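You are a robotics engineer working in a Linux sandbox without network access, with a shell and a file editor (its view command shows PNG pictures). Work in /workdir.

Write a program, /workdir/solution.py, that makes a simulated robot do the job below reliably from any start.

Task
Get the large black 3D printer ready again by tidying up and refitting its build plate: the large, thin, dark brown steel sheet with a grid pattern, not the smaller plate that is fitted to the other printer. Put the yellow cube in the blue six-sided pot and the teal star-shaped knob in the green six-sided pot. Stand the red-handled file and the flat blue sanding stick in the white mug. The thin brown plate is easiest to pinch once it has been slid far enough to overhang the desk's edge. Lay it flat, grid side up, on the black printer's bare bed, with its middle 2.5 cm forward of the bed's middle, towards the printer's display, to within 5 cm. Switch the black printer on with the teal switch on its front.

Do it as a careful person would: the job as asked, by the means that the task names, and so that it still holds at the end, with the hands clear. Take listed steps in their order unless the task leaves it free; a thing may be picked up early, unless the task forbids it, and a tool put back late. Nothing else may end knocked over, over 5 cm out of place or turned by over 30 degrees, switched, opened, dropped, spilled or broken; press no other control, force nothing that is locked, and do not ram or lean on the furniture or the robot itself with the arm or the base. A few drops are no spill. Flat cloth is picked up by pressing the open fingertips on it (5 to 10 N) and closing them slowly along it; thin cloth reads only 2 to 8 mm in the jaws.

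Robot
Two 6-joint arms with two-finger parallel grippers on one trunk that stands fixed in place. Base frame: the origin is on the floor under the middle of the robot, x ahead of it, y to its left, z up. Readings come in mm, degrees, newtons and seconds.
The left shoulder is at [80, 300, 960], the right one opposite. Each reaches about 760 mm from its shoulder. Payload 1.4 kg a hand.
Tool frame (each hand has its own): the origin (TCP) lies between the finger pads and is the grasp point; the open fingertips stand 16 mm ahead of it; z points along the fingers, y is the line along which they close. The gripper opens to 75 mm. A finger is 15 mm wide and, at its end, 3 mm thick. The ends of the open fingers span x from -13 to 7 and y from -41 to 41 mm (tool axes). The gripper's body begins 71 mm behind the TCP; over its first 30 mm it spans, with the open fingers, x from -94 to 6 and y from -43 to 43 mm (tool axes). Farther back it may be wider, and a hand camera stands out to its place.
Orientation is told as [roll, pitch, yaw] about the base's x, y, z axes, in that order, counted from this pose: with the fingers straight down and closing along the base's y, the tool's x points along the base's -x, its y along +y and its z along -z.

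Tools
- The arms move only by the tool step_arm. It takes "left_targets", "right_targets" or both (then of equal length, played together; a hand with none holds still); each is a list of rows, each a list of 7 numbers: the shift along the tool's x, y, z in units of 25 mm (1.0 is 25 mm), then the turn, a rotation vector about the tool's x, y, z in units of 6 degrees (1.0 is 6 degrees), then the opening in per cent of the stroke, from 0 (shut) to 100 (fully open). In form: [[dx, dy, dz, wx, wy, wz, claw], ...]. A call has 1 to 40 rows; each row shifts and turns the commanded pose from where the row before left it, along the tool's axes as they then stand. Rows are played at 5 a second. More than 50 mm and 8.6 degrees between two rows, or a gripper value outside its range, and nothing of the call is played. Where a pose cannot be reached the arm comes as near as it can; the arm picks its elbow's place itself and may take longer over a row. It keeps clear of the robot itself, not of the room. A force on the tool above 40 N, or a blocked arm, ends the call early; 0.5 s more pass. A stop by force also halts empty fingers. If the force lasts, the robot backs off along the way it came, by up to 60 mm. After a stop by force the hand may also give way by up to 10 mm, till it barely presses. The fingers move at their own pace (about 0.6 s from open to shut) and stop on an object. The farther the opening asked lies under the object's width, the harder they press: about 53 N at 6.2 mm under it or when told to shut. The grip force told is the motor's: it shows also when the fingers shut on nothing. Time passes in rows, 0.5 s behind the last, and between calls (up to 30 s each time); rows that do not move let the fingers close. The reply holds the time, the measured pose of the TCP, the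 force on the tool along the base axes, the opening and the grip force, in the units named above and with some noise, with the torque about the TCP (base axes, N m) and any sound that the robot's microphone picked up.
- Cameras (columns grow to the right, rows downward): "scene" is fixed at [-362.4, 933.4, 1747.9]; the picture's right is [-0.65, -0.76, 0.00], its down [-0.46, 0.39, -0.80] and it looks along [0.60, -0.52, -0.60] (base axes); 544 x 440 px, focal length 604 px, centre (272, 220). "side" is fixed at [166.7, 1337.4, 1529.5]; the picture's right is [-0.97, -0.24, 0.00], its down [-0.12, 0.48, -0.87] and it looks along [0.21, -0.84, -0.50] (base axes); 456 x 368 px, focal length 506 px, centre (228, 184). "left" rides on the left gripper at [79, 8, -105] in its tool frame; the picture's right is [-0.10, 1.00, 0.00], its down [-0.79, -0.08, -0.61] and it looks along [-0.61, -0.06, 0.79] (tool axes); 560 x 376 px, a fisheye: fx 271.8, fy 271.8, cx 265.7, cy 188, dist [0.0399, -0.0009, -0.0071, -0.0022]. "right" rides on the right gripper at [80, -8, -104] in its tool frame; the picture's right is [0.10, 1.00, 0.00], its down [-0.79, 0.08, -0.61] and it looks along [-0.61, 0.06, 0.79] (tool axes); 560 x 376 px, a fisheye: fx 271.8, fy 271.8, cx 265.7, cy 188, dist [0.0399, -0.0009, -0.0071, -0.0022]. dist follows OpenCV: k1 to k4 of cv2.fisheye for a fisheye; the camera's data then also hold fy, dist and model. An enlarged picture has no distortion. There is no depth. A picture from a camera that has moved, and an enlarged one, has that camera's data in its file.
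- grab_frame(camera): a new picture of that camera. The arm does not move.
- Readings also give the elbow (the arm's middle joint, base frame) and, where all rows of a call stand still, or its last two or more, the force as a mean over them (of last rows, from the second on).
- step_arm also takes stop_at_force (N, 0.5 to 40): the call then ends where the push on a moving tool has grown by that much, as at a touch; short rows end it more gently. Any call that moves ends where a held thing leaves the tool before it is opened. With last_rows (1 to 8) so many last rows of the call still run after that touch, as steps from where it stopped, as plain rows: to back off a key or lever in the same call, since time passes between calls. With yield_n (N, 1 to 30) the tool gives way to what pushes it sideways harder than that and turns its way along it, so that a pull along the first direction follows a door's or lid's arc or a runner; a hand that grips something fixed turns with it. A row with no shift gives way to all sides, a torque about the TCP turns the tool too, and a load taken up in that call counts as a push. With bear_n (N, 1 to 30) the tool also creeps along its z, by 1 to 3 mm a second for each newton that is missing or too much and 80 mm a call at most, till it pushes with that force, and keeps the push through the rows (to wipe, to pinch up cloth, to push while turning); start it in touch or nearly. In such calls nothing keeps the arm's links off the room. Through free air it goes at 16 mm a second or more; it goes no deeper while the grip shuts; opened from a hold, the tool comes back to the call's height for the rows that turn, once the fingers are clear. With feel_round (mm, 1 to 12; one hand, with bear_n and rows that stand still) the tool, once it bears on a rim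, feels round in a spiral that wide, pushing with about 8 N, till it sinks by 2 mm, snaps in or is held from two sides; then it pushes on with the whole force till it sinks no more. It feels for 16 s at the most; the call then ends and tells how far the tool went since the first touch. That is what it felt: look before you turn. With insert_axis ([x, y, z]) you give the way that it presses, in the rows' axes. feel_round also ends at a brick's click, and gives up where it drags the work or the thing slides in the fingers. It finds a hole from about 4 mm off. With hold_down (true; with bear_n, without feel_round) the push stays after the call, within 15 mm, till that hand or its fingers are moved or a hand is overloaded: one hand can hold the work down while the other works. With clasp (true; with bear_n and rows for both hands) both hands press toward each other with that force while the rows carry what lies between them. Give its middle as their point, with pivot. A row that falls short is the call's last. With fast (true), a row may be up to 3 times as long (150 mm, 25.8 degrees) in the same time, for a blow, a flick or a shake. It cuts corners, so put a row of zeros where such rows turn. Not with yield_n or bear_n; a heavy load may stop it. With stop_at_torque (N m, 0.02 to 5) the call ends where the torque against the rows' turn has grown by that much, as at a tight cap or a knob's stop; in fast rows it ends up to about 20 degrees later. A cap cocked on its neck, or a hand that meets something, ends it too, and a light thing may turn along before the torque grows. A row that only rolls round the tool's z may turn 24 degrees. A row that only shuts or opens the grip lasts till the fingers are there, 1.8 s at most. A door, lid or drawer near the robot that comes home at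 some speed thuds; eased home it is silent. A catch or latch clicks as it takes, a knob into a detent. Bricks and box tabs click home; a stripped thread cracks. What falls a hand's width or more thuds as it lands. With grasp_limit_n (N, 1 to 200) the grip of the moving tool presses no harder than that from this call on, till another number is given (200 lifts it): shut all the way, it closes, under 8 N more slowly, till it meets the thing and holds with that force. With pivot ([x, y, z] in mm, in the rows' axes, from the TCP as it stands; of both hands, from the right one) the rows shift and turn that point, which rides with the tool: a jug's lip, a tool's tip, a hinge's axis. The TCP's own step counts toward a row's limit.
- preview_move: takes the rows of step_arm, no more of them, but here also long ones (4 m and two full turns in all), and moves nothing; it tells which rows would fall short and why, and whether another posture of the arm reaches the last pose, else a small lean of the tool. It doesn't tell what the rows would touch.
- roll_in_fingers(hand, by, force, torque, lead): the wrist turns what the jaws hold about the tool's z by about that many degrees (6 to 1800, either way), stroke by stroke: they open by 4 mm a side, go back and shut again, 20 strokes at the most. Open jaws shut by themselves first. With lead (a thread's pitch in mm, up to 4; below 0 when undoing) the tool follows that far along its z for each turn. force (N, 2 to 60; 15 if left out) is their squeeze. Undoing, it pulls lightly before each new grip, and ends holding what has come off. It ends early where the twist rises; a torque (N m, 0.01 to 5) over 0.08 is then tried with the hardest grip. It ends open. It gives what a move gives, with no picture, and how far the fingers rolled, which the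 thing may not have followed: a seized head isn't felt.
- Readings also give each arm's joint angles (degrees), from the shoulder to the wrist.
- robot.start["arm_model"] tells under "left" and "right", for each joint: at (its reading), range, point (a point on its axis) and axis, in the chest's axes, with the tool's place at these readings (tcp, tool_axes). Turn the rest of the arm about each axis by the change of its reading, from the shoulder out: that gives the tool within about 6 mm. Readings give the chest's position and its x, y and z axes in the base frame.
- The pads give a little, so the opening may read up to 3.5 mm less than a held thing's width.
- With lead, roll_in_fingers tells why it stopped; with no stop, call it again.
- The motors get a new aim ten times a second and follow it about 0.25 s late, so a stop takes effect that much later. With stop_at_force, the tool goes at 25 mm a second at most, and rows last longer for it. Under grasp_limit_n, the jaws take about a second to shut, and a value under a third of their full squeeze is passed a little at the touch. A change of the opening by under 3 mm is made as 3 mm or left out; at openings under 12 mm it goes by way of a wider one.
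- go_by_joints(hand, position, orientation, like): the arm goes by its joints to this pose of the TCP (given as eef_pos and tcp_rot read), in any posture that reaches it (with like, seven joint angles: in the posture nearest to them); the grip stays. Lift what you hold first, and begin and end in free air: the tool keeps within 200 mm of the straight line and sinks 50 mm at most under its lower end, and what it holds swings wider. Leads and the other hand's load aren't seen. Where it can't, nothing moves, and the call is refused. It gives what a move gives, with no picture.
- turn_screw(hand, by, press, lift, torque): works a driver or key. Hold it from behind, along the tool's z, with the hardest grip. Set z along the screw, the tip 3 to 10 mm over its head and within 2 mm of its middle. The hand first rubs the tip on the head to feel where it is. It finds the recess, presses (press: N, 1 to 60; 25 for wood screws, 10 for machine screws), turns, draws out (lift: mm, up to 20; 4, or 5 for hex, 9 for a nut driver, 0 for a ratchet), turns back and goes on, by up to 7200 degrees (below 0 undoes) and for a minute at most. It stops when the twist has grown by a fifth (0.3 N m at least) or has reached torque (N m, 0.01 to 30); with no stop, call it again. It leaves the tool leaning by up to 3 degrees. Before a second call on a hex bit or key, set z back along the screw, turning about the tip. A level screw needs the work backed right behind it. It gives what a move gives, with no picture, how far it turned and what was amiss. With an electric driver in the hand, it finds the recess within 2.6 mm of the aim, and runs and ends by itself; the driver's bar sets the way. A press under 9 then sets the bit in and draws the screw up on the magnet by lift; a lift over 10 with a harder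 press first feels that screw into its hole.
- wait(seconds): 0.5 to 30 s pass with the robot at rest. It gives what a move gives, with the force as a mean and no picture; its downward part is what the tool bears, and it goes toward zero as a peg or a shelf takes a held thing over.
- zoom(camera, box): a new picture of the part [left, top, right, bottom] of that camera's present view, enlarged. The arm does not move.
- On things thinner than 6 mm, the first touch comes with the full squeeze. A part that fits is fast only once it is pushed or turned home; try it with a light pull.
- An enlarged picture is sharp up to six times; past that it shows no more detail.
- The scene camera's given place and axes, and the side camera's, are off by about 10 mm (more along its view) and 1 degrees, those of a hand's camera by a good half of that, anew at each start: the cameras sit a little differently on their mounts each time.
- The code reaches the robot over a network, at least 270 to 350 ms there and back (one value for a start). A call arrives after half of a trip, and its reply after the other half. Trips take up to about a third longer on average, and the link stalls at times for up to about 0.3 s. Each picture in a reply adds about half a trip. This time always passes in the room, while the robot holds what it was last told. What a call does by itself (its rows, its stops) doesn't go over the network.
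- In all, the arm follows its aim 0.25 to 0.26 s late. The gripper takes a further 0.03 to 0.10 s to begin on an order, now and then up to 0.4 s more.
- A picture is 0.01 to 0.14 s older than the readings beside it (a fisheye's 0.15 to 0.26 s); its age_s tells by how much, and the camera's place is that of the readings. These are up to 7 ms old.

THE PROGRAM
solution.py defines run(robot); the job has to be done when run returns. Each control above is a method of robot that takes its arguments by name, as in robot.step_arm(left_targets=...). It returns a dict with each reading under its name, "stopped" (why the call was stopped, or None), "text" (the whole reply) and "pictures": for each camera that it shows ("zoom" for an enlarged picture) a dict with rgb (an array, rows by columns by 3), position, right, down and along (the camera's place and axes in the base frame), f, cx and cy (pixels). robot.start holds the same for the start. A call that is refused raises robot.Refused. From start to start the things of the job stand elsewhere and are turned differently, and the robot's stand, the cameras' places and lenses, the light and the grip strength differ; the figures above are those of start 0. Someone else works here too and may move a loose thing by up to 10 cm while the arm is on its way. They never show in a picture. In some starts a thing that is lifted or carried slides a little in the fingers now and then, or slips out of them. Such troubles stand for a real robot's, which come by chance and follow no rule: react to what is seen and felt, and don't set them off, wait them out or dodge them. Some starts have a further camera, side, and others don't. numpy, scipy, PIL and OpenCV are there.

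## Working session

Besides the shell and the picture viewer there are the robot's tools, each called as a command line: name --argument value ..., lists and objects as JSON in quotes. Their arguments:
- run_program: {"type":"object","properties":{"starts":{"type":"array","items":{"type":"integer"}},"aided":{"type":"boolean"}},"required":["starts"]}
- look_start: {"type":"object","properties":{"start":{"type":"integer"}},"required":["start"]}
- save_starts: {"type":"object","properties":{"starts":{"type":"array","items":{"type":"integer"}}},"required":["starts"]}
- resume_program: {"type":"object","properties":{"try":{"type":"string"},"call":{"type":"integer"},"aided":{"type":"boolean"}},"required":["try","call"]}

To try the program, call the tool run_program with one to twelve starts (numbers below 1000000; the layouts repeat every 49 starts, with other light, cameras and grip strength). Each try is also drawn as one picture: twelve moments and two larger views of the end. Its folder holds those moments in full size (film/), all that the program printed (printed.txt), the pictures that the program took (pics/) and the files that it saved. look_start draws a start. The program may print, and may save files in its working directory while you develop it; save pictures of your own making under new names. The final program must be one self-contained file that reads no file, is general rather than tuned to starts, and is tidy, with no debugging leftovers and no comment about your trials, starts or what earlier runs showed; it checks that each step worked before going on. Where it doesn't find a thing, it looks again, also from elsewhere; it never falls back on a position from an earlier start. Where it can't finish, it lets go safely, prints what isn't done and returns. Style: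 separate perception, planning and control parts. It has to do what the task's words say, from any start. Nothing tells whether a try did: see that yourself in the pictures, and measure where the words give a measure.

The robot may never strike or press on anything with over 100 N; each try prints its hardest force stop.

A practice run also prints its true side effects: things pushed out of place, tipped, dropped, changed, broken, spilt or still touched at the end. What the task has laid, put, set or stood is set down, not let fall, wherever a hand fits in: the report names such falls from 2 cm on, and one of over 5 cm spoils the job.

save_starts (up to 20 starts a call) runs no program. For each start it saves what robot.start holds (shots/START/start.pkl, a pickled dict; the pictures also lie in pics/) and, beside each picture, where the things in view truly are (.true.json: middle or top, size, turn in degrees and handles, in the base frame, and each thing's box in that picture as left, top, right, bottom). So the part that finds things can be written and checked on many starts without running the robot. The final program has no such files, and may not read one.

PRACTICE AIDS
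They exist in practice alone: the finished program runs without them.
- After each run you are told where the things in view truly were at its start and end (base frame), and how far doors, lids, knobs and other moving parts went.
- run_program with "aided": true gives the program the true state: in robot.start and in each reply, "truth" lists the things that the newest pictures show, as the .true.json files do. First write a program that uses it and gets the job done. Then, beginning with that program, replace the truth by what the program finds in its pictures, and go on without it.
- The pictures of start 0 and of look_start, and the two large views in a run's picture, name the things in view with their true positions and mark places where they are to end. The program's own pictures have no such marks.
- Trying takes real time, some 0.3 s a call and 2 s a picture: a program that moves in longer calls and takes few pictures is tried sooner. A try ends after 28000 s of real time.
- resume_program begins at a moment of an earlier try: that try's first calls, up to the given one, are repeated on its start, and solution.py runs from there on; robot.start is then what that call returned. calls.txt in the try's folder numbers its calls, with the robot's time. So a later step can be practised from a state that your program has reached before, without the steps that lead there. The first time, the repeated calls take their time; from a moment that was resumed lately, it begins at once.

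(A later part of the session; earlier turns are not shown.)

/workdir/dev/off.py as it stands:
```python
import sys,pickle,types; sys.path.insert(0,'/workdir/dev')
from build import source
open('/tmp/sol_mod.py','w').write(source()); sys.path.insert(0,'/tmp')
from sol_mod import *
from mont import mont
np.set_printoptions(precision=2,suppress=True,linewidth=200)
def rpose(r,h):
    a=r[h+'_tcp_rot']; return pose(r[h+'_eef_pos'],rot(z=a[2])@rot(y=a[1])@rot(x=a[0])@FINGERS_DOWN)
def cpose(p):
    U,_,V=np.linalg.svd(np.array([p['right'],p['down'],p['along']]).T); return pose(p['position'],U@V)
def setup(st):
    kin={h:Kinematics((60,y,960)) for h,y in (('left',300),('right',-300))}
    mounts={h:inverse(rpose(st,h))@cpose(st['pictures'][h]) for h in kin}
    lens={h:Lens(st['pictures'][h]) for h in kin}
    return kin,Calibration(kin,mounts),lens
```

```bash
cd /workdir; cat src/50_control.py; sed -n 1,250p src/60_job.py
```

```text
# ======================================================================================
# Control
# ======================================================================================


def read_pose(reply, side):
    roll, pitch, yaw = reply[side + "_tcp_rot"]
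    return pose(reply[side + "_eef_pos"], rot(z=yaw) @ rot(y=pitch) @ rot(x=roll) @ FINGERS_DOWN)


def camera_pose(picture):
    left, _, right = np.linalg.svd(np.array([picture["right"], picture["down"], picture["along"]]).T)
    return pose(picture["position"], left @ right)


class Arm:
    """Drives one arm along joint paths, making up for the play that friction leaves in its joints."""

    PLAY = np.array([0.23, 0.8, 0.45, 0.38, 0.35, 0.3])

    def __init__(self, robot, side, calibration):
        self.robot, self.side, self.calibration = robot, side, calibration
        self.kinematics = calibration.kinematics[side]
        self.lens = Lens(robot.start["pictures"][side])
        self._take(robot.start)
        self.aim, self.way, self.opening = self.reading, np.zeros(6), FULL_OPENING

    def _take(self, reply):
        self.reply = reply
        self.reading = read_pose(reply, self.side)
        self.joints = self.kinematics.solve(self.reading)
        self.width = reply[self.side + "_grip_width"]

    @property
    def pose(self):
        return self.calibration.tool(self.side, self.joints)

    @property
    def offset(self):
        """How far the command lies beyond the joints, play aside: the mark of a load or a touch."""
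        return self.kinematics.solve(self.aim) - self.joints - self.PLAY * self.way

    def _send(self, aims):
        goals = []
        for start, end in zip([self.aim, *aims], aims):
            parts = max(1, math.ceil(gap(start, end) / 42))
            goals += [between(start, end, part / parts) for part in range(1, parts + 1)]
        for first in range(0, len(goals), 40):
            batch = goals[first:first + 40]
            steps = [difference(*leg) / (25, 25, 25, 6, 6, 6) for leg in zip([self.aim, *batch], batch)]
            rows = [[*step.tolist(), 100 * self.opening / FULL_OPENING] for step in steps]
            try:
                reply = self.robot.step_arm(**{self.side + "_targets": rows})
            except self.robot.Refused as refusal:
                raise Trouble(f"the {self.side} arm refused a move: {refusal}") from refusal
            self._take(reply)
            self.aim = batch[-1]
            stop = reply["stopped"] or gap(self.aim, self.reading) > 45 and "it fell short"
            if stop or "out of reach" in reply["text"]:    # The robot now counts from where the arm is.
                self.aim, self.way = self.reading, np.zeros(6)
            if stop:
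                raise Trouble(f"the {self.side} arm did not get there: {stop}")

    def follow(self, path, speed=180.0, offset=0.0):
        """Go through joint waypoints, easing in and out; the speed is in millimetres a second.

        A nearly straight elbow is given extra time, as the hand then lags behind its readings.
        """
        path = np.array([self.joints, *path])
        margins = [self.kinematics.margin(joints) for joints in path]
        if min(margins[1:]) < min(0.7, margins[0] - 1.0):
            raise Trouble(f"the way is out of the {self.side} arm's reach")
        poses = [self.kinematics.forward(joints) for joints in path]
        stretching = 0.9 * speed * np.abs(np.diff([self.kinematics.stretch(joints) for joints in path]))
        marks = np.cumsum(np.r_[0.0, np.maximum([gap(*leg) for leg in zip(poses, poses[1:])], stretching + 1e-6)])
        for count in itertools.count(2):
            ramp = np.arange(count) + 0.6
            shares = np.minimum(1.0, np.minimum(ramp / 2.5, ramp[::-1] / 3))
            if marks[-1] / shares.sum() <= speed / 5:
                break
        aims, last = [], self.joints
        for mark in marks[-1] * np.cumsum(shares) / shares.sum():
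            joints = np.array([np.interp(mark, marks, column) for column in path.T])
            moved = np.abs(joints - last) > 0.06
            self.way, last = np.where(moved, np.sign(joints - last), self.way), np.where(moved, joints, last)
            aims.append(self.kinematics.forward(joints + offset + self.PLAY * self.way))
        self._send(aims)

    def settle(self, joints, within, tries=2):
        """Let the arm come to rest, and then take up what it is still short of these joints."""
        for attempt in range(1 + tries):
            if gap(self.reading, self.kinematics.forward(joints)) <= within:
                break
            miss = (joints - self.joints) * (attempt > 0)
            turning = miss * self.way < -0.25
            self.way = np.where(turning | (self.way == 0), np.sign(miss), self.way)
            step = miss * (miss * self.way > 0) + 1.4 * self.PLAY * self.way * turning
            self._send([self.kinematics.forward(self.kinematics.solve(self.aim) + step)])

    def relax(self):
        """Stop pressing on whatever the hand touches."""
        self._send([self.kinematics.forward(self.joints + self.PLAY * self.way)])

    def grip(self, opening):
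        self.opening = float(np.clip(opening, 0.0, FULL_OPENING))
        self._send([self.aim])

    def look(self):
        picture = self.robot.grab_frame(camera=self.side)["pictures"][self.side]
        tool = camera_pose(picture) @ inverse(self.calibration.mounts[self.side])
        view = View(self.side, self.lens, picture["rgb"], self.kinematics.solve(tool), self.width)
        self.calibration.place(view)
        return view


# ======================================================================================
# The job
# ======================================================================================


class Job:
    """The left hand tidies the plate and slides it over; the right lays it on the bed and works the switch."""

    TAB_OPENING, ROD_OPENING = 50.0, 44.0

    def __init__(self, robot):
        start, height = robot.start, robot.start["chest position"][2]
        kinematics = {side: Kinematics((60.0, y, height)) for side, y in (("left", 300.0), ("right", -300.0))}
        mounts = {side: inverse(read_pose(start, side)) @ camera_pose(start["pictures"][side]) for side in kinematics}
        self.calibration = Calibration(kinematics, mounts)
        self.scene = Scene(self.calibration)
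        self.left, self.right = (Arm(robot, side, self.calibration) for side in kinematics)
        self.holding = self.held = None   # The kind of thing in the left hand, and its pose in the tool's frame.
        self.way_back = []                # While the right hand has the plate: the poses that it came by.
        self.laid = None                  # The plate's pose, once it is on the bed.
        self.calibrated = set()

    # ----- Moving and looking -----

    def planner(self, arm, without=(), opening=None):
        holding = self.holding if arm is self.left else None
        if opening is None:
            opening = holding.width if holding else arm.opening
        return Planner(self.calibration, arm.side, obstacles(self.scene, (holding, *without)), opening,
                       carried(holding.balls, self.held) if holding else ())

    def travel(self, arm, goal, speed=200.0):
        path = self.planner(arm).route(arm.joints, self.calibration.joints(arm.side, goal)[0])
        if path is None:
            raise Trouble(f"the {arm.side} arm has no free way")
        arm.follow(path, speed)

    def straight(self, arm, *goals, speed=80.0, offset=0.0, within=None):
        planner = self.planner(arm)
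        path = [joints for leg in zip((arm.pose, *goals), goals) for joints in planner.line(*leg)]
        arm.follow(path, speed, offset)
        if within:
            arm.settle(path[-1], within)

    def lower(self, arm, goal):
        """Go down in short steps, as far as nothing holds the hand back; give the height that is left."""
        start = arm.pose
        steps = math.ceil(gap(start, goal) / 28)
        for step in range(1, steps + 1):
            aim = between(start, goal, step / steps)
            self.straight(arm, aim)
            if arm.pose[2, 3] > aim[2, 3] + 9:
                arm.relax()
                break
        return arm.pose[2, 3] - goal[2, 3]

    def park(self, arm):
        sign = 1 if arm is self.left else -1
        rest = pose((250.0, sign * 540.0, 1000.0), hand_axes(sign * 50, 10))
        if gap(arm.pose, rest) > 50:
            self.travel(arm, rest)

    def look(self, arm):
        view = arm.look()
        self.scene.take(view)
        if self.holding and arm is self.left:
            kind = self.holding
            if arm.width < kind.width / 2:
                raise Trouble(f"the {kind.name} has slipped out")
            parts = [box_points(kind.span, (-kind.radius, kind.radius), (0, kind.height))] if kind.is_rod else kind.parts
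            view.hide([apply(view.pose @ inverse(view.mount) @ self.held, part) for part in parts])
        return view

    def views(self, arm, places):
        """Views of those places that the arm can look at; each is a list of arguments for a viewpoint."""
        for place in places:
            viewpoint = self.planner(arm).viewpoint(*place)
            if viewpoint is not None:
                self.travel(arm, viewpoint)
                yield self.look(arm)

    def locate(self, kind):
        """Look for a thing with the left hand, first round the place where it last was; give that view."""
        asides = (27, -27) if self.holding else (0,)
        places = [((x, y, DESK), 380, 0, 0, 20, asides) for y in (330, 90, 560) for x in (450, 700)]
        if kind in self.scene.frames:
            last = apply(self.scene.frames[kind], kind.middle)
            near, pitch = (320, 10) if kind is MUG else (250, 0)
            places[:0] = [(last, near + back, pitch, turn, 17, asides) for back, turn in ((0, 0), (110, 35), (70, -45))]
        for view in self.views(self.left, places):
            if self.scene.notice(kind, [view], within=320):
                return view
        raise Trouble(f"the {kind.name} is not to be seen")

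    def approach(self, arm, where, plan, seen, seek, what, fixed=2):
        """Go to a plan's first pose and look again, until the thing has stayed where it was planned for.

        What doesn't show from there is sought from farther off. Gives the plan's poses, so many of them
        as are fixed to the thing set right by the last look.
        """
        stayed = False
        for _ in range(4):
            frame = where()
            poses = plan(frame)
            if poses is None:
                raise Trouble(f"the {arm.side} hand cannot get at the {what}")
            self.travel(arm, poses[0])
            if not seen(self.look(arm)) and not stayed:
                seek()
                stayed = apart(frame, where()) < 7
            elif gap(frame, where()) < 25 and apart(frame, where()) < 12:
                return [where() @ inverse(frame) @ tool if index < fixed else tool for index, tool in enumerate(poses)]
        raise Trouble(f"the {what} is not where the {arm.side} hand expects it")

    def approach_thing(self, kind, plan):
        return self.approach(self.left, lambda: self.scene.frames[kind], plan,
                             lambda view: self.scene.notice(kind, [view], within=160), lambda: self.locate(kind), kind.name)

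    def set_down(self):
        """Put down what the left hand holds; if it has slipped out, note where it will have fallen."""
        arm, kind = self.left, self.holding
        if arm.width > kind.width / 2:
            back = shifted(self.scene.frames[kind] @ inverse(self.held), 2 * UP)
            above, put = (kind.is_rod and plan_laying_out(self.planner(arm), kind, self.held, self.calibration.plate())
                          or (backed(back, 45), back))
            self.travel(arm, above)
            self.lower(arm, put)
        self.scene.frames[kind] = level(arm.pose @ self.held, PLATE_TOP)
        self.holding = None

    def let_go(self, arm):
        """After trouble: set down what the hand still holds, open it and lift it clear."""
        if arm is self.left and self.holding:
            self.set_down()
        if arm is self.right and self.way_back:
            way_back, self.way_back = self.way_back, []
            if arm.width > TAB_DEPTH / 2:
                self.straight(arm, *way_back, speed=70.0)
        if arm.opening == 0:
            arm.grip(arm.width + 15)
        planner = self.planner(arm)
        for clear in (shifted(backed(arm.pose, 40), 20 * UP), backed(arm.pose, 30), shifted(arm.pose, (-20, 0, 30))):
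            if self.calibration.joints(arm.side, clear)[1] > 2 and planner.clearance(arm.joints) < 30:
                self.straight(arm, clear)
                break

    def attempt(self, arm, step, tries=1):
        """Try a step until it goes through; tell whether it did."""
        for _ in range(tries):
            try:
                step()
                return True
            except Trouble as trouble:
                print(f"Trouble: {trouble}.")
            try:
                self.let_go(arm)
            except Trouble as trouble:
                print(f"Trouble while letting go: {trouble}.")
        return False

    # ----- Getting to know the desk -----

    def find_printer(self):
        places = [((x, y, 790), 400, 5) for x, y in ((480, -330), (480, -220), (480, -460), (400, -330))]
        if not any(self.scene.notice(PRINTER, [view]) for view in self.views(self.right, places)):
            raise Trouble("the black printer is not to be seen")

    def measure_printer(self):
        """Look at the printer's front from close by; give that view."""
        if PRINTER not in self.scene.frames:
            self.find_printer()
        self.right.opening = 0.0
        switch = apply(self.scene.frames[PRINTER] @ PANEL, (0, -55, 0))
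        for view in self.views(self.right, [(switch, 250, 25, turn) for turn in (0, 20, -20)]):
            if self.scene.notice(PRINTER, [view], within=150):
                return view
        raise Trouble("the printer's front is not to be seen")

    def find_plate(self, arm):
        """Find the plate afresh."""
        places = [((480, y, DESK), 410, 0) for y in ((150, 280, 30) if arm is self.left else (0, -130, 130))]
        if self.scene.plate_on_desk:
            places[:0] = [(self.calibration.plate()[:3, 3], distance, 0, turn) for distance, turn in ((370, 0), (400, 30))]
        for view in self.views(arm, places):
            if view.saw_plate or self.scene.refit_plate(view, plate_spots(view)):
                return view
        raise Trouble("the build plate is not to be seen on the desk")

    def calibrate(self, arm):
        """Look at the plate from several sides, with the open fingers against the desk's wood."""
        sides = ((260, 330, 0, 0, 30), (150, 300, -10, 70), (0, 300, -5, -60), (200, 300, -10, 40), (300, 280, -15, 0))
        if arm is self.right:
            sides = ((40, 330, 0, 0), (60, 300, -10, 45), (0, 300, 15, -30), (150, 300, -10, 25), (200, 330, 0, 60))
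        middle, views = self.calibration.plate()[:3, 3], []
        arm.opening = FULL_OPENING
        for view in self.views(arm, [(middle + (0, y, 0), *rest) for y, *rest in sides]):
            views.append(view)
            if len(views) > 1 and arm.side not in self.calibrated and self.calibration.use_fingers(views):
                self.calibrated.add(arm.side)
            if len(views) > 2 and arm.side in self.calibrated:
                break
        return views

    def survey(self):
        views = [self.find_plate(self.left), *self.views(self.left, [((720, 400, 790), 420, 10), ((470, 450, 770), 400, 0)])]
        views += self.calibrate(self.left)
        for view in views:
            if not view.saw_plate:
                self.calibration.place(view)
        for kind in (*HOLDERS, BLUE_POT, GREEN_POT, MUG):
            if not self.scene.notice(kind, views):
                self.attempt(self.left, lambda: self.locate(kind))
        self.scene.surveying = False

    def survey_printer(self):
        """Tie the right arm's view to the left's by the plate, and measure the printer with it."""
        self.park(self.left)
        self.attempt(self.right, lambda: self.find_plate(self.right))
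        self.measure_printer()

    # ----- Tidying -----

    def standing(self, kind, held):
        planner = self.planner(self.left, (kind, RODS_IN_MUG)).holding(self.ROD_OPENING)
        crowded = self.scene.stowed & {FILE, STICK}
        return plan_standing(planner, kind, self.scene.frames[MUG], held, self.scene.lean if crowded else None)

    def pick(self, thing):
        arm = self.left

        def plan(frame):
            kind = self.scene.shapes[thing]
            arm.opening = spread_for(kind)
            planner = self.planner(arm, (kind,))
            if kind.is_rod:
                return plan_rod_grasp(planner, kind, frame, lambda held: self.standing(kind, held))
            return plan_pinch(planner, kind, frame)

        before, grasp = self.approach_thing(thing, plan)
        kind = self.scene.shapes[thing]
        self.straight(arm, before, grasp, speed=60.0, within=2.0)
        arm.grip(0)
        if not 0.6 * kind.width < arm.width < kind.width + 4:
            raise Trouble(f"the fingers missed the {kind.name}")
        self.holding, self.held = kind, in_hand(kind, arm.pose, self.scene.frames[kind])
        self.straight(arm, shifted(between(grasp, before, 0.2), 4 * UP), before)

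    def release(self, opening):
        """Let go of the held thing in its holder."""
        arm, kind = self.left, self.holding
```

```bash
cd /workdir; sed -n 250,470p src/60_job.py; cat dev/inj.py; cat dev/build.py
```

```text
        arm, kind = self.left, self.holding
        if arm.width < kind.width / 2:
            raise Trouble(f"the {kind.name} has slipped out")
        self.holding = None
        self.scene.stowed.add(kind)
        self.scene.frames[kind] = level(arm.pose @ self.held, PLATE_TOP)
        arm.grip(opening)
        if arm.width < opening - 2:
            arm.grip(arm.width - 3)

    def put_in_pot(self, kind):
        arm, pot = self.left, HOLDERS[kind]
        above, inside = self.approach_thing(pot, lambda frame: plan_drop(self.planner(arm, (pot,)), kind, frame, self.held))
        self.straight(arm, above, inside, speed=50.0)
        if arm.pose[2, 3] > inside[2, 3] + 12:
            self.straight(arm, above)
            raise Trouble(f"the {kind.name} does not go into the {pot.name}")
        self.release(opening_in_pot(kind))
        self.straight(arm, above)

    def stand_in_mug(self, kind):
        arm = self.left
        for _ in range(2):
            if self.standing(kind, self.held):
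                self.locate(MUG)
            poses = self.standing(kind, self.held)
            if poses is None:
                raise Trouble(f"the {kind.name} cannot be stood up as it is held")
            before, high, over, stood, back = poses
            self.travel(arm, before, speed=170.0)
            self.straight(arm, high, over, within=2.5)
            if self.lower(arm, stood) < 30 and hidden_by_mug(self.look(arm), arm.pose @ self.held, kind, self.scene.frames[MUG]):
                self.release(self.ROD_OPENING)
                return self.straight(arm, back)
            self.straight(arm, over, high, before)
        raise Trouble(f"the {kind.name} does not go into the mug")

    def move_to_holder(self, kind):
        if self.holding:
            self.let_go(self.left)
        for unseen in {HOLDERS[kind], kind} - set(self.scene.frames):
            self.locate(unseen)
        self.pick(kind)
        (self.stand_in_mug if kind.is_rod else self.put_in_pot)(self.holding)

    def check_stowed(self, kind):
        """See whether a thing is in its holder, and else where it lies."""
        holder, scene, frames = HOLDERS[kind], self.scene, self.scene.frames
        self.left.opening = 0.0
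        if apart(frames[kind], frames[holder]) < 120:
            view = self.locate(holder)
            if shows_inside(view, kind, frames[holder]):
                return scene.stowed.add(kind)
            let_in = apart(frames[kind], frames[holder]) < holder.radius / 2
            if not scene.notice(kind, [view]) and let_in and hides_contents(view, holder, frames[holder]):
                return scene.stowed.add(kind)
        self.locate(kind)
        in_pot = holder is not MUG and apart(frames[kind], frames[holder]) < holder.radius / 2
        (scene.stowed.add if in_pot else scene.stowed.discard)(kind)

    def stow(self, kind):
        """Put a thing in its holder; tell whether it is there."""
        for _ in range(5):
            self.attempt(self.left, lambda: self.move_to_holder(kind))
            if not self.attempt(self.left, lambda: self.check_stowed(kind), tries=2):
                return False
            if kind in self.scene.stowed:
                return True
        return False

    # ----- The plate -----

    def pinch_tab(self, arm, plan):
        """Pinch the plate by the tab on its front edge; give the rest of the plan's poses."""
        def seen(view):
            return view.saw_plate or self.scene.refit_plate(view, [self.calibration.plate()])

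        arm.opening = self.TAB_OPENING
        above, on, *rest = self.approach(arm, self.calibration.plate, plan, seen, lambda: self.find_plate(arm), "plate")
        self.straight(arm, above, on, speed=55.0)
        arm.grip(0)
        if abs(arm.width - TAB_DEPTH) > 4:
            raise Trouble("the fingers missed the plate's tab")
        return rest

    def hand_over(self):
        """Slide the plate over the desk's edge and towards the printer."""
        arm = self.left

        def plan(plate):
            left, right = (self.planner(hand, opening=self.TAB_OPENING) for hand in (self.left, self.right))
            return plan_handover(left, right, plate, self.scene.frames[PRINTER])

        self.park(self.right)
        self.find_plate(arm)
        midway, end, above = self.pinch_tab(arm, plan)
        grip = inverse(arm.pose) @ self.calibration.plate()
        try:
            self.straight(arm, *(shifted(tool, 2 * UP) for tool in (midway, end)), speed=90.0)
        finally:
            self.calibration.put_plate(arm.pose @ grip, 8.0, 3.0)
        arm.grip(self.TAB_OPENING)
        self.straight(arm, above)

    def carry_plate(self):
        arm = self.right
        self.park(self.left)
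        self.find_plate(arm)
        if arm.side not in self.calibrated:
            self.calibrate(arm)
        self.measure_printer()
        printer = self.scene.frames[PRINTER]
        first, *way, over, down, off, away = self.pinch_tab(arm, lambda plate: plan_carry(self.planner(arm), plate, printer))
        grip, self.way_back = inverse(arm.pose) @ self.calibration.plate(), [arm.pose]
        self.straight(arm, first, speed=40.0)
        self.straight(arm, shifted(first, 12 * UP), speed=40.0, within=3.0)
        load = arm.offset
        self.scene.plate_on_desk = False
        for leg in (way[:3], way[3:], [over]):
            self.way_back.insert(0, arm.pose)
            self.straight(arm, *leg, speed=110.0, offset=load)
            if arm.width < TAB_DEPTH / 2:
                raise Trouble("the plate has slipped out")
        self.laid = level_on_bed(printer, over @ grip)
        arm.settle(self.calibration.joints(arm.side, over)[0], 4.0, 1)
        self.straight(arm, down, speed=35.0, offset=arm.offset)
        arm.relax()
        self.laid, self.way_back = level_on_bed(printer, arm.pose @ grip), []
        arm.grip(self.TAB_OPENING + 10)
        self.straight(arm, off, away)

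    def seat_plate(self):
        """See where the plate lies on the bed, and push it home if it is short."""
        arm, printer = self.right, self.scene.frames[PRINTER]
        for pushes in range(3):
            arm.opening = 0.0
            tab = apply(self.laid, (TAB_X + 40, 0, 0))
            for view in self.views(arm, [(tab, 290, 25, turn, 16) for turn in (0, 25, -25)]):
                plate = plate_on_bed(view, self.laid)
                if plate is not None:
                    break
            else:
                raise Trouble("the plate is not to be seen on the bed")
            self.laid = plate
            miss = apply(inverse(printer), plate[:3, 3])[:2] - (SHEET_GOAL_X, BED_Y)
            arm.opening = self.TAB_OPENING
            poses = plan_push(self.planner(arm, (PRINTER_BED,)), plate, printer) if miss[0] < -15 and pushes < 2 else None
            if poses is None:
                break
            self.travel(arm, poses[0])
            self.straight(arm, poses[1])
            self.straight(arm, poses[2], speed=40.0)
            self.straight(arm, *poses[3:])
            self.laid = poses[2] @ inverse(poses[1]) @ shifted(plate, (-22, 0, 0))
        if np.linalg.norm(miss) > 45:
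            raise Trouble(f"the plate lies {np.linalg.norm(miss):.0f} mm from its place")

    def refit_plate(self):
        if self.scene.on_plate():
            return False
        self.attempt(self.left, self.hand_over, tries=3)
        for _ in range(4):
            if self.attempt(self.right, self.carry_plate) or self.laid is not None:
                return self.attempt(self.right, self.seat_plate, tries=2)
        return False

    # ----- The switch -----

    def switch_on(self):
        arm = self.right
        arm.opening = 0.0
        for pushes, push in enumerate(((9.0, 0.0), (14.0, 2.0), (20.0, 4.0), (28.0, 6.0), None)):
            travel = switch_travel(self.measure_printer(), self.scene.frames[PRINTER])
            if travel is not None and travel > SWITCH_TRAVEL - (1.5 if pushes < 2 else 3.5):
                return
            if push is None:
                break
            off, beside, past, eased, away = self.approach(
                arm, lambda: self.scene.frames[PRINTER],
                lambda printer: plan_switch(self.planner(arm, (PRINTER_PANEL,)), printer, *push),
                lambda view: self.scene.notice(PRINTER, [view], within=40), self.measure_printer, "switch", fixed=5)
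            self.straight(arm, off, beside, speed=40.0, within=1.5)
            offset = arm.offset
            self.straight(arm, past, speed=25.0, offset=offset)
            self.straight(arm, eased, away, speed=50.0, offset=offset)
        raise Trouble("the switch does not stay on")

    def run(self):
        """Do the steps in their order; give what is left undone."""
        for arm, rise in ((self.right, (-40, 0, 90)), (self.left, (0, 0, 70))):
            arm.opening = 0.0
            self.straight(arm, shifted(arm.pose, rise), speed=180.0)
        self.attempt(self.right, self.find_printer, tries=2)
        self.attempt(self.right, lambda: self.park(self.right))
        self.attempt(self.left, self.survey, tries=2)
        self.attempt(self.right, self.survey_printer, tries=2)
        self.attempt(self.right, lambda: self.park(self.right))
        undone = [f"the {kind.name} is not in the {holder.name}" for kind, holder in HOLDERS.items() if not self.stow(kind)]
        if not self.refit_plate():
            undone.append("the plate is not in its place on the bed")
        if not self.attempt(self.right, self.switch_on, tries=2):
            undone.append("the printer is not switched on")
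        for arm in (self.left, self.right):
            self.attempt(arm, lambda: self.park(arm))
        return undone


def run(robot):
    undone = Job(robot).run()
    print("Not done: " + "; ".join(undone) + "." if undone else "All done.")
import pickle, time, traceback, functools
np.set_printoptions(precision=1,suppress=True,linewidth=220)
_OUT=open('out.txt','w');_S={'t':0.0,'n':0,'truth':{},'depth':0,'views':[]}
def _p(*a): print('%6.1f #%d'%(_S['t'],_S['n']),'  '*_S['depth'],*a,file=_OUT,flush=True)
_TN={'yellow cube':'test cube','teal knob':'printed star knob','file':'hand file','sanding stick':'sanding stick'}
def _held(job):
    t=_S.pop('fresh',None);k=job.holding
    if not (t and k): return []
    f=job.left.pose@job.held;c=apply(f,(np.mean(k.span),0,k.height/2));d=np.array(t['centre'])-c
    out=['| d',d,'foot',t['foot_top_z'][0]]
    if k.is_rod:
        L=np.ptp(k.span);e=t['foot_top_z'][1]-t['foot_top_z'][0];R=math.hypot(L,k.height)
        out+=['el %.0f/%.0f'%(abs(math.degrees(math.asin(f[2,0]))),math.degrees(math.asin(min(1,e/R))-math.atan2(k.height,L))),'tilt %.0f/%d'%(math.degrees(math.acos(f[2,2])),t['tilt'])]
    return out
_ji=Job.__init__
def _jinit(s,r): _ji(s,r);_S['job']=s
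Job.__init__=_jinit
class _Robot:
    def __init__(s,r): s.r=r;s.start=r.start;s.Refused=r.Refused;s.note(r.start)
    def note(s,rep):
        _S['t']=rep.get('time',_S['t'])
        for t in rep.get('truth',[]) or []:
            k=t['name']+(str(round(t['yaw']/8)) if 'pot' in t['name'] else '');old=_S['truth'].get(k);_S['truth'][k]=t
            f=lambda t:(t.get('centre'),t.get('yaw'),t.get('tilt'),t.get('foot_top_z'),t.get('now'))
            job=_S.get('job');hold=job and job.holding and _TN[job.holding.name]==k
            if old is not None and f(old)!=f(t) and not hold and any(w in k for w in ('cube','knob','file','stick','pot','mug','plate','portal','spool','switch')):
                if 'now' in t or 'centre' not in t or np.abs(np.subtract(t['centre'],old['centre'])).max()>1.5: _p('   TRUTH',k,*f(t))
                else: _S['truth'][k]=dict(t,centre=old['centre'])
            if hold: _S['fresh']=t
    def __getattr__(s,n):
        def call(**k):
            rep=getattr(s.r,n)(**k);_S['n']+=1;s.note(rep)
            if rep.get('stopped'): _p('STOP',rep['stopped'])
            for l in rep['text'].splitlines():
                if n=='step_arm' and not l.startswith(('time','left_','right_','chest')) and 'joints allow' not in l and l!=rep.get('stopped'): _p('TEXT',l[:200])
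            return rep
        return call
def _wrap(cls,name,show=None):
    f=getattr(cls,name)
    def g(self,*a,**k):
        if show is None: _p(name,*[getattr(x,'name',getattr(x,'side','')) for x in a]);_S['depth']+=1
        try: r=f(self,*a,**k)
        except Trouble as e:
            if show is None: _p('!',e)
            raise
        finally:
            if show is None: _S['depth']-=1
        if show: show(self,r,*a,**k)
        return r
    setattr(cls,name,g)
for _n in 'find_printer survey_printer find_plate calibrate survey pick put_in_pot stand_in_mug locate hand_over carry_plate seat_plate switch_on let_go pinch_tab'.split(): _wrap(Job,_n)
def _arm(a): return (a.side[0],a.pose[:3,3].round().astype(int),'F',np.array(a.reply[a.side+'_force']).round().astype(int),'w',a.width,*(_held(_S['job']) if a.side=='left' else []))
_wrap(Job,'straight',lambda s,r,a,*g,**k:_p('st',*_arm(a),'err',(a.pose-g[-1])[:3,3],'%.1f'%np.linalg.norm(difference(a.pose,g[-1])[3:])))
_wrap(Job,'travel',lambda s,r,a,g,**k:_p('tr',*_arm(a),'q',a.joints.round().astype(int)))
_wrap(Arm,'grip',lambda s,r,*a,**k:_p('grip',a,*_arm(s)))
def _look(s,v,a):
    _p('look',len(_S['views']),'plate',v.saw_plate,s.calibration.state[40:],)
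    _S['views'].append((v.side,v.raw,v.joints,v.opening,v.pose,v.mount,v.saw_plate,_S['n'],dict(_S['truth']),s.holding and s.holding.name,s.held,{k.name:f for k,f in s.scene.frames.items()},s.calibration.state.copy()))
_wrap(Job,'look',_look)
_st=Job.straight
def _straight(s,arm,*g,**k):
    _st(s,arm,*g,**k)
    if EXTRA_LOOKS and arm is s.left and s.holding and s.holding.is_rod and apart(arm.pose,s.scene.frames[MUG])<70: s.look(arm)
Job.straight=_straight
EXTRA_LOOKS=False
_vi=View.__init__
def _init(s,side,lens,rgb,*a): _vi(s,side,lens,rgb,*a);s.raw=rgb
View.__init__=_init
def _fn(name,show):
    f=globals()[name]
    def g(*a,**k):
        r=f(*a,**k);show(r,*a,**k);return r
    globals()[name]=g
_fn('find',lambda r,v,kind,*a:r[1]>0.3 and _p('  find',kind.name,'%.2f'%r[1],r[0][:3,3],'%.0f'%heading(r[0][:2,0])))
_fn('shows_inside',lambda r,*a:_p('  inside',r))
_fn('rod_lean',lambda r,*a:r is not None and _p('  lean',r))
_fn('hidden_by_mug',lambda r,*a:_p('  hidden',r))
_fn('switch_travel',lambda r,*a:_p('  travel',r))
_fn('plate_on_bed',lambda r,v,e:_p('  on bed',e[:3,3],None if r is None else (r[:3,3],heading(r[:2,0]))))
_wrap(Calibration,'use_fingers',lambda s,r,v:_p('  fingers',r,s.state[s.SLOTS[v[0].side]][6:12]))
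_J=[]
_fo=Arm.follow
def _follow(s,path,speed=180.0,offset=0.0):
    q0=s.joints.copy();w0=s.way.copy();a0=s.kinematics.solve(s.aim);_fo(s,path,speed,offset)
    j=_S['job'];_J.append(dict(n=_S['n'],side=s.side,q0=q0,w0=w0,a0=a0,path=np.array(path),aim=s.kinematics.solve(s.aim),q=s.joints.copy(),way=s.way.copy(),speed=speed,offset=offset,hold=bool(j.holding and s.side=='left' or j.way_back),F=s.reply[s.side+'_force']))
Arm.follow=_follow
_se=Arm.settle
def _settle(s,q,*a):
    t=s.kinematics.forward(q);n=_S['n'];e=(s.reading-t)[:3,3];_se(s,q,*a);_p('settle',_S['n']-n,e,(s.reading-t)[:3,3])
Arm.settle=_settle
_run=run
def run(robot):
    try:
        r=_Robot(robot);_run(r)
        if 'truth' in robot.start: r.grab_frame(camera='scene');_p([(k,t.get('now')) for k,t in _S['truth'].items() if 'now' in t])
    except Exception:
        traceback.print_exc(file=_OUT);print(traceback.format_exc()[-600:])
    finally:
        pickle.dump(_J,open('joints.pkl','wb'));_p('end');print('time',_S['t'])
        pickle.dump(({h:robot.start['pictures'][h] for h in ('left','right')},_S['views']),open('views.pkl','wb'))

# ---- fault injection: open the fingers for a moment somewhere along a carry ----
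import random
_send0=Arm._send
_INJ={}
def _send(s,aims):
    job=_S.get('job')
    if not _INJ:
        rnd=random.Random(int(s.robot.start['pictures']['left']['rgb'].sum()))
        for k in HOLDERS: _INJ[k]=[rnd.choice([1,1,2,2] if not k.is_rod else [1,1,2,3]),rnd.uniform(0.15,0.9)]
    k=job and s is job.left and job.holding
    if k and len(aims)>3:
        _INJ[k][0]-=1
        if _INJ[k][0]==0:
            _send0(s,aims[:max(1,int(len(aims)*_INJ[k][1]))]);_p('INJECT drop',k.name,s.pose[:3,3])
            s.opening=s.width+12;_send0(s,[s.aim]);s.opening=0.0;_send0(s,[s.aim])
            raise Trouble('injected slip')
    _send0(s,aims)
Arm._send=_send
import glob,sys
def source(extra=None, upto='99'):
    s=''.join(open(f).read().rstrip('\n')+'\n\n\n' for f in sorted(glob.glob('/workdir/src/*.py')) if f.split('/')[-1][:2]<=upto)
    if extra: s+=open(extra).read()
    return s.rstrip('\n')+'\n'
if __name__=='__main__':
    open('/workdir/solution.py','w').write(source(sys.argv[1] if len(sys.argv)>1 else None))
```

```bash
cd /workdir; ls -lt dev | head -20; cat dev/rv.py; cat dev/sm.py; cat dev/lg.sh; ls runs | tail -20
```

```text
total 160
-rw-r--r-- 1 agent agent 1614 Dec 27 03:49 sm.py
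-rw-r--r-- 1 agent agent 6623 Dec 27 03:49 inj.py
-rw-r--r-- 1 agent agent 1210 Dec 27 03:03 t9.py
-rw-r--r-- 1 agent agent 5873 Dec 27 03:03 dbg.py
-rw-r--r-- 1 agent agent 1529 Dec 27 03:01 t8.py
-rw-r--r-- 1 agent agent 2502 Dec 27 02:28 t7.py
-rw-r--r-- 1 agent agent 1775 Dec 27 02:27 t6.py
-rw-r--r-- 1 agent agent 2773 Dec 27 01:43 t5.py
-rw-r--r-- 1 agent agent  331 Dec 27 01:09 ed.py
-rwxr-xr-x 1 agent agent  226 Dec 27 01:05 lg.sh
-rw-r--r-- 1 agent agent 2790 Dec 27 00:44 t3.py
-rw-r--r-- 1 agent agent 1450 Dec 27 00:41 rv.py
-rw-r--r-- 1 agent agent  904 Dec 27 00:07 t4.py
-rw-r--r-- 1 agent agent 2636 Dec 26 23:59 col2.py
-rw-r--r-- 1 agent agent 4143 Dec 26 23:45 e6.py
-rw-r--r-- 1 agent agent 4295 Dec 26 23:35 e5.py
-rw-r--r-- 1 agent agent 3804 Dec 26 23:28 e4.py
-rw-r--r-- 1 agent agent  664 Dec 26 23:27 t2.py
-rw-r--r-- 1 agent agent 1037 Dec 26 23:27 t1.py
# replay helper: load the views of a run
from off import *
def load(run):
    import glob
    d=glob.glob('/workdir/runs/%s*'%run)[0]
    pics,vs=pickle.load(open(d+'/views.pkl','rb'))
    lens={h:Lens(pics[h]) for h in pics}
    out=[]
    class L(list):
        def view(s,i):
            side,raw,joints,opening,po,mount,saw,n,truth,holding,held,frames,state=s[i]
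            v=View(side,lens[side],raw,joints,opening);v.place(po,mount);v.raw=raw;v.truth=truth;v.holding=holding;v.held=held;v.frames=frames;v.saw_plate=saw;v.tool=po@inverse(mount);v.state=state
            return v
    return L(vs)
KINDS={k.name:k for k in (CUBE,KNOB,STICK,FILE,BLUE_POT,GREEN_POT,MUG,PRINTER)}
def draw(v,items,scale=2):
    im=cv2.resize(v.raw,None,fx=scale,fy=scale,interpolation=cv2.INTER_CUBIC)
    for kind,frame,col in items:
        pts,_=silhouette(kind.face or kind.parts,(inverse(frame)@v.pose)[:3,3])
        if kind is FILE: pts=np.r_[pts,[[x,y,6] for x in range(35,126,4) for y in (-5,5)]]
        for p in v.project(apply(frame,pts)):
            cv2.circle(im,(int((p[0]+.5)*scale),int((p[1]+.5)*scale)),1,col,-1)
    return im
def save(ims,cols=2,name='v/a.png'):
    h=max(i.shape[0] for i in ims);w=max(i.shape[1] for i in ims)
    rows=-(-len(ims)//cols);big=np.zeros((rows*h,cols*w,3),np.uint8)
    for k,i in enumerate(ims): big[k//cols*h:k//cols*h+i.shape[0],k%cols*w:k%cols*w+i.shape[1]]=i
    cv2.imwrite('/workdir/'+name,big[...,::-1])
# summary of runs: in-hand slips, moved things, troubles, weak finds
import sys,glob,re,numpy as np
for d in sorted(sum((glob.glob('/workdir/runs/%s*'%a) for a in sys.argv[1:]),[]),key=lambda d:(d.split('/')[-1][:3],int(d.split('start')[-1]))):
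    L=open(d+'/out.txt').read().splitlines();out=[];last=None;ctx=''
    for l in L:
        t=l.split()[0]
        m=re.search(r'#\d+ +(pick|put_in_pot|stand_in_mug|hand_over|carry_plate|seat_plate|switch_on|survey)(.*)',l)
        if m: ctx=m.group(1)+m.group(2)
        if m and m.group(1)=='pick': last=None
        m=re.search(r'\| d \[(.*?)\](.*?)(err|q|$)',l)
        if m and 'grip' not in l:
            dd=np.array(m.group(1).split(),float);tl=re.search(r'tilt (\d+)/(\d+)',l);tl=int(tl.group(2))-int(tl.group(1)) if tl else 0
            if last is not None and (np.abs(dd-last[0]).max()>5.5 or abs(tl-last[1])>3): out.append('%s slip %s d%s tilt%+d'%(t,ctx,np.round(dd-last[0]),tl-last[1]))
            last=dd,tl
        if re.search(r'STOP|TEXT|INJECT|hidden False|inside False|Traceback|fingers False',l) or re.search(r'#\d+ +! ',l): 
            s=' '.join(l.split()[2:])[:110]
            if not out or s not in out[-1]: out.append(t+' '+s)
        if 'TRUTH' in l and not re.search('switch',l):
            n=' '.join(l.split()[3:])
            if not((ctx.split()[0] in('put_in_pot','stand_in_mug') and re.search('cube|knob|file|stick',n)) or (ctx in('hand_over','carry_plate','seat_plate') and 'build plate' in n)): out.append(t+' '+ctx+': '+re.sub(r'\.0| None','',n))
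    print(d.split('/')[-1],L[-1].split()[0]);[print('   ',o) for o in out[:22]]
#!/bin/bash
# lg.sh run from to [maxlines]
f=$(ls -d /workdir/runs/$1*|head -1)/out.txt
awk -v a="$2" -v b="$3" '!s&&$0~a{s=1;print;next} s&&$0~b{exit} s' $f | sed -e 's/  */ /g' -e 's/\[ /[/g' -e 's/ None//' | head -${4:-60}
017_start146
017_start20
017_start44
018_start109
019_start109
020_start200
020_start201
020_start202
020_start203
020_start204
020_start205
020_start206
020_start207
020_start208
020_start209
021_start210
021_start211
021_start212
021_start213
021_start214
```

```bash
cd /workdir; python3 dev/sm.py 021 | cut -c1-200; grep -n "look\|TRUTH.*knob\|TRUTH.*stick\|INJECT" runs/021_start210/out.txt | cut -c1-160 | sed -n 1,70p
```

```text
021_start210 433.6
    56.1 pick yellow cube: test cube [566, 331, 754] -85 0 [741, 766]
    62.6 pick yellow cube: test cube [566, 328, 754] -85 1 [741, 767]
    63.6 INJECT drop yellow cube [554.8 325.7 769.9]
    66.6 ! injected slip
    73.3 pick yellow cube: test cube [570, 329, 754] -84 0 [741, 766]
    98.7 put_in_pot yellow cube: printed plant pot7 [408, 558, 768] 54 0 [740, 796]
    109.2 pick teal knob: printed star knob [555, 230, 753] -89 0 [741, 766]
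    113.7 INJECT drop teal knob [531. 447.4 868.2]
    115.0 TEXT heard: thud
    116.3 ! injected slip
    119.7 inside False
    151.5 ! the teal knob is not to be seen
    156.6 inside False
    188.0 ! the teal knob is not to be seen
    202.0 INJECT drop file [431.1 301.7 794.8]
    204.6 ! injected slip
    223.1 pick file: hand file [436, 258, 747] -90 0 [741, 753]
    273.4 slip stand_in_mug sanding stick d[-4. -7. -3.] tilt+0
    277.0 INJECT drop sanding stick [ 577.7 451.6 1049.7]
    279.1 TEXT heard: thud
    280.4 ! injected slip
    284.7 inside False
021_start211 408.3
    63.8 pick yellow cube: test cube [507, 317, 755] -90 0 [742, 767]
    67.4 INJECT drop yellow cube [462. 340.3 827.3]
    69.9 ! injected slip
    106.6 INJECT drop teal knob [496.5 244. 773.1]
    109.2 ! injected slip
    127.7 pick teal knob: printed star knob [507, 245, 753] -89 1 [741, 766]
    138.3 put_in_pot teal knob: printed plant pot21 [476, 509, 768] 168 0 [740, 796]
    155.5 INJECT drop file [416.5 312.9 831.6]
    158.4 ! injected slip
    174.7 pick file: hand file [408, 272, 748] -110 12 [741, 756]
    174.7 pick file: sanding stick [463, 260, 745] -110 0 [741, 748]
    221.2 pick sanding stick: sanding stick [465, 261, 745] -110 0 [741, 749]
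    230.7 INJECT drop sanding stick [566.9 514.8 932. ]
    233.3 ! injected slip
    245.2 pick sanding stick: sanding stick [588, 510, 744] 6 0 [740, 748]
    247.6 pick sanding stick: printed star knob [472, 508, 756] -51 0 [744, 768]
    247.6 ! the sanding stick cannot be stood up as it is held
    253.1 slip stand_in_mug sanding stick d[ 5. 14.  1.] tilt+0
    272.1 pick sanding stick: sanding stick [447, 245, 745] -40 0 [741, 749]
021_start212 340.3
    60.3 pick yellow cube: test cube [505, 293, 754] -90 0 [741, 766]
    64.8 INJECT drop yellow cube [370.7 472.3 877.8]
    65.8 put_in_pot yellow cube: printed plant pot14 [379, 470, 768] 112 0 [740, 796]
    65.8 TEXT heard: thud
    67.0 ! injected slip
    77.3 pick teal knob: printed star knob [506, 223, 754] -92 1 [741, 766]
    78.4 INJECT drop teal knob [494.4 224.9 772.3]
    80.8 ! injected slip
    97.4 pick teal knob: printed star knob [508, 222, 753] -92 0 [741, 765]
    107.2 put_in_pot teal knob: printed plant pot-10 [472, 480, 768] -82 0 [740, 796]
    124.3 INJECT drop file [379.6 300.3 807.4]
    126.7 ! injected slip
    145.5 slip stand_in_mug file d[-1. -2.  0.] tilt-37
    149.9 slip stand_in_mug file d[ 1.  1. -0.] tilt-66
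    181.8 pick sanding stick: sanding stick [442, 247, 745] -91 1 [741, 749]
    183.2 INJECT drop sanding stick [436.9 180.7 782.4]
    185.4 ! injected slip
    203.5 pick sanding stick: sanding stick [438, 240, 745] -90 1 [741, 748]
    211.0 slip stand_in_mug sanding stick d[-3. -7. -3.] tilt+0
021_start213 388.8
    64.0 INJECT drop yellow cube [471. 305.2 821.5]
    66.3 ! injected slip
    102.0 INJECT drop teal knob [494.9 301.4 840.6]
    104.4 ! injected slip
    134.9 pick file: hand file [371, 187, 747] -91 0 [741, 753]
    134.9 pick file: hand file [369, 182, 747] -91 0 [741, 753]
    145.7 INJECT drop file [367.7 240.9 796.9]
    148.1 ! injected slip
    215.5 slip stand_in_mug sanding stick d[-6. -5.  0.] tilt-2
    218.2 INJECT drop sanding stick [506.3 594.7 954.4]
    219.4 TEXT heard: thud
    220.6 ! injected slip
    224.2 inside False
    252.9 ! the sanding stick is not to be seen
    256.9 inside False
    285.5 ! the sanding stick is not to be seen
021_start214 379.1
    57.7 pick yellow cube: test cube [506, 275, 754] -89 1 [741, 767]
    62.0 INJECT drop yellow cube [443. 402.1 844.2]
    64.4 ! injected slip
    101.2 INJECT drop teal knob [486.1 354.2 853. ]
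    103.7 ! injected slip
    136.3 pick teal knob: printed star knob [478, 357, 759] 8 91 [739, 779]
    169.5 INJECT drop file [544.2 452.2 933. ]
    171.9 ! injected slip
    225.0 pick sanding stick: sanding stick [440, 229, 746] -90 1 [741, 750]
    231.0 INJECT drop sanding stick [529.3 358.7 900.8]
    233.4 ! injected slip
    245.3 pick sanding stick: sanding stick [497, 357, 744] 1 3 [740, 748]
    256.0 slip stand_in_mug sanding stick d[-1.  0.  7.] tilt-1
5:   5.8 #4    look 0 plate False [0. 0. 0.]
11:  11.7 #7      look 1 plate False [0. 0. 0.]
13:  15.3 #9    look 2 plate False [485.  218.7  -1.6]
15:  18.2 #11    look 3 plate True [490.4 215.7  -1.4]
18:  21.0 #13      look 4 plate True [490.  218.2  -0.6]
20:  24.9 #15      look 5 plate True [494.9 219.2  -0.5]
23:  31.7 #17      look 6 plate True [496.6 221.2  -0.4]
58:  44.5 #20      look 7 plate True [495.2 219.3  -0.6]
60:  48.4 #22    look 8 plate True [495.8 219.   -0.3]
66:  56.1 #25    look 9 plate True [496.3 219.1  -0.3]
69:  58.2 #27    look 10 plate True [496.3 219.4  -0.2]
75:  63.6 #30    INJECT drop yellow cube [554.8 325.7 769.9]
86:  78.4 #39    look 11 plate True [496.4 219.3  -0.3]
90:  81.7 #41    look 12 plate True [496.3 219.6  -0.2]
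98:  91.5 #46    look 13 plate True [496.4 219.6  -0.2]
107: 100.8 #51    look 14 plate True [496.3 219.6  -0.2]
112: 104.8 #53    look 15 plate True [496.4 219.5  -0.2]
116: 109.2 #55       TRUTH printed star knob [555.0, 230.0, 753.0] -89.0 0 [741.0, 766.0] None
120: 113.7 #57    INJECT drop teal knob [531.  447.4 868.2]
127: 119.7 #62    look 16 plate True [496.3 219.6  -0.2]
132: 123.1 #64    look 17 plate True [496.3 219.6  -0.2]
134: 126.3 #66    look 18 plate True [496.3 219.6  -0.2]
136: 130.8 #68    look 19 plate True [496.5 219.5  -0.3]
138: 134.0 #70    look 20 plate True [496.4 219.5  -0.2]
140: 137.3 #72    look 21 plate True [496.6 219.5  -0.3]
142: 140.9 #74    look 22 plate True [496.6 219.5  -0.3]
144: 144.1 #76    look 23 plate True [496.7 219.5  -0.2]
146: 148.4 #78    look 24 plate True [496.7 219.5  -0.2]
148: 151.5 #80    look 25 plate False [496.7 219.5  -0.2]
154: 156.6 #83    look 26 plate True [496.7 219.6  -0.2]
159: 159.9 #85    look 27 plate True [496.7 219.5  -0.3]
161: 163.1 #87    look 28 plate True [496.7 219.6  -0.3]
163: 167.3 #89    look 29 plate True [496.8 219.5  -0.3]
165: 170.5 #91    look 30 plate True [496.7 219.5  -0.3]
167: 173.7 #93    look 31 plate True [496.8 219.5  -0.3]
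169: 177.3 #95    look 32 plate True [496.8 219.5  -0.3]
171: 180.4 #97    look 33 plate True [496.9 219.5  -0.3]
173: 184.8 #99    look 34 plate True [496.9 219.5  -0.3]
175: 188.0 #101    look 35 plate False [496.9 219.5  -0.3]
181: 193.3 #104    look 36 plate True [497.1 219.5  -0.3]
186: 202.0 #109    INJECT drop file [431.1 301.7 794.8]
193: 212.2 #115    look 37 plate True [497.1 219.5  -0.3]
197: 216.4 #117    look 38 plate True [496.9 219.5  -0.2]
207: 228.7 #124      look 39 plate False [496.9 219.5  -0.2]
216: 245.7 #134    look 40 plate False [496.9 219.5  -0.2]
224: 253.5 #138    look 41 plate False [496.9 219.5  -0.2]
230: 258.6 #140    look 42 plate True [496.9 219.5  -0.3]
239: 273.4 #148      look 43 plate False [496.9 219.5  -0.3]
242: 277.0 #149    INJECT drop sanding stick [ 577.7  451.6 1049.7]
249: 284.7 #154    look 44 plate False [496.9 219.5  -0.3]
255: 289.3 #155       TRUTH sanding stick [620.0, 463.0, 805.0] 19.0 65 [740.0, 870.0] None
257: 289.3 #156    look 45 plate False [496.9 219.5  -0.3]
259: 292.0 #158    look 46 plate False [496.9 219.5  -0.3]
261: 295.4 #160    look 47 plate True [496.9 219.5  -0.3]
263: 299.0 #162    look 48 plate True [496.9 219.5  -0.2]
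266: 302.2 #164    look 49 plate True [497.  219.5  -0.3]
268: 305.8 #166    look 50 plate True [497.  219.5  -0.3]
271: 308.9 #168    look 51 plate True [497.  219.5  -0.2]
273: 313.2 #170    look 52 plate True [497.  219.5  -0.2]
275: 316.4 #172    look 53 plate False [497.  219.5  -0.2]
281: 320.8 #175    look 54 plate False [497.  219.5  -0.2]
284: 324.0 #177    look 55 plate False [497.  219.5  -0.2]
291: 328.0 #179      look 56 plate True [497.  219.5  -0.2]
294: 332.1 #181      look 57 plate True [497.3 219.5  -0.3]
305: 353.7 #189      look 58 plate True [469.1  67.9   0.7]
308: 356.8 #191      look 59 plate True [469.   68.5   0.8]
310: 360.1 #193      look 60 plate True [470.   68.7   0.7]
313: 363.8 #195      look 61 plate True [470.3  70.5   0.9]
315: 367.5 #197    look 62 plate True [469.9  69.3   1. ]
319: 371.8 #199      look 63 plate True [469.8  69.3   0.9]
```

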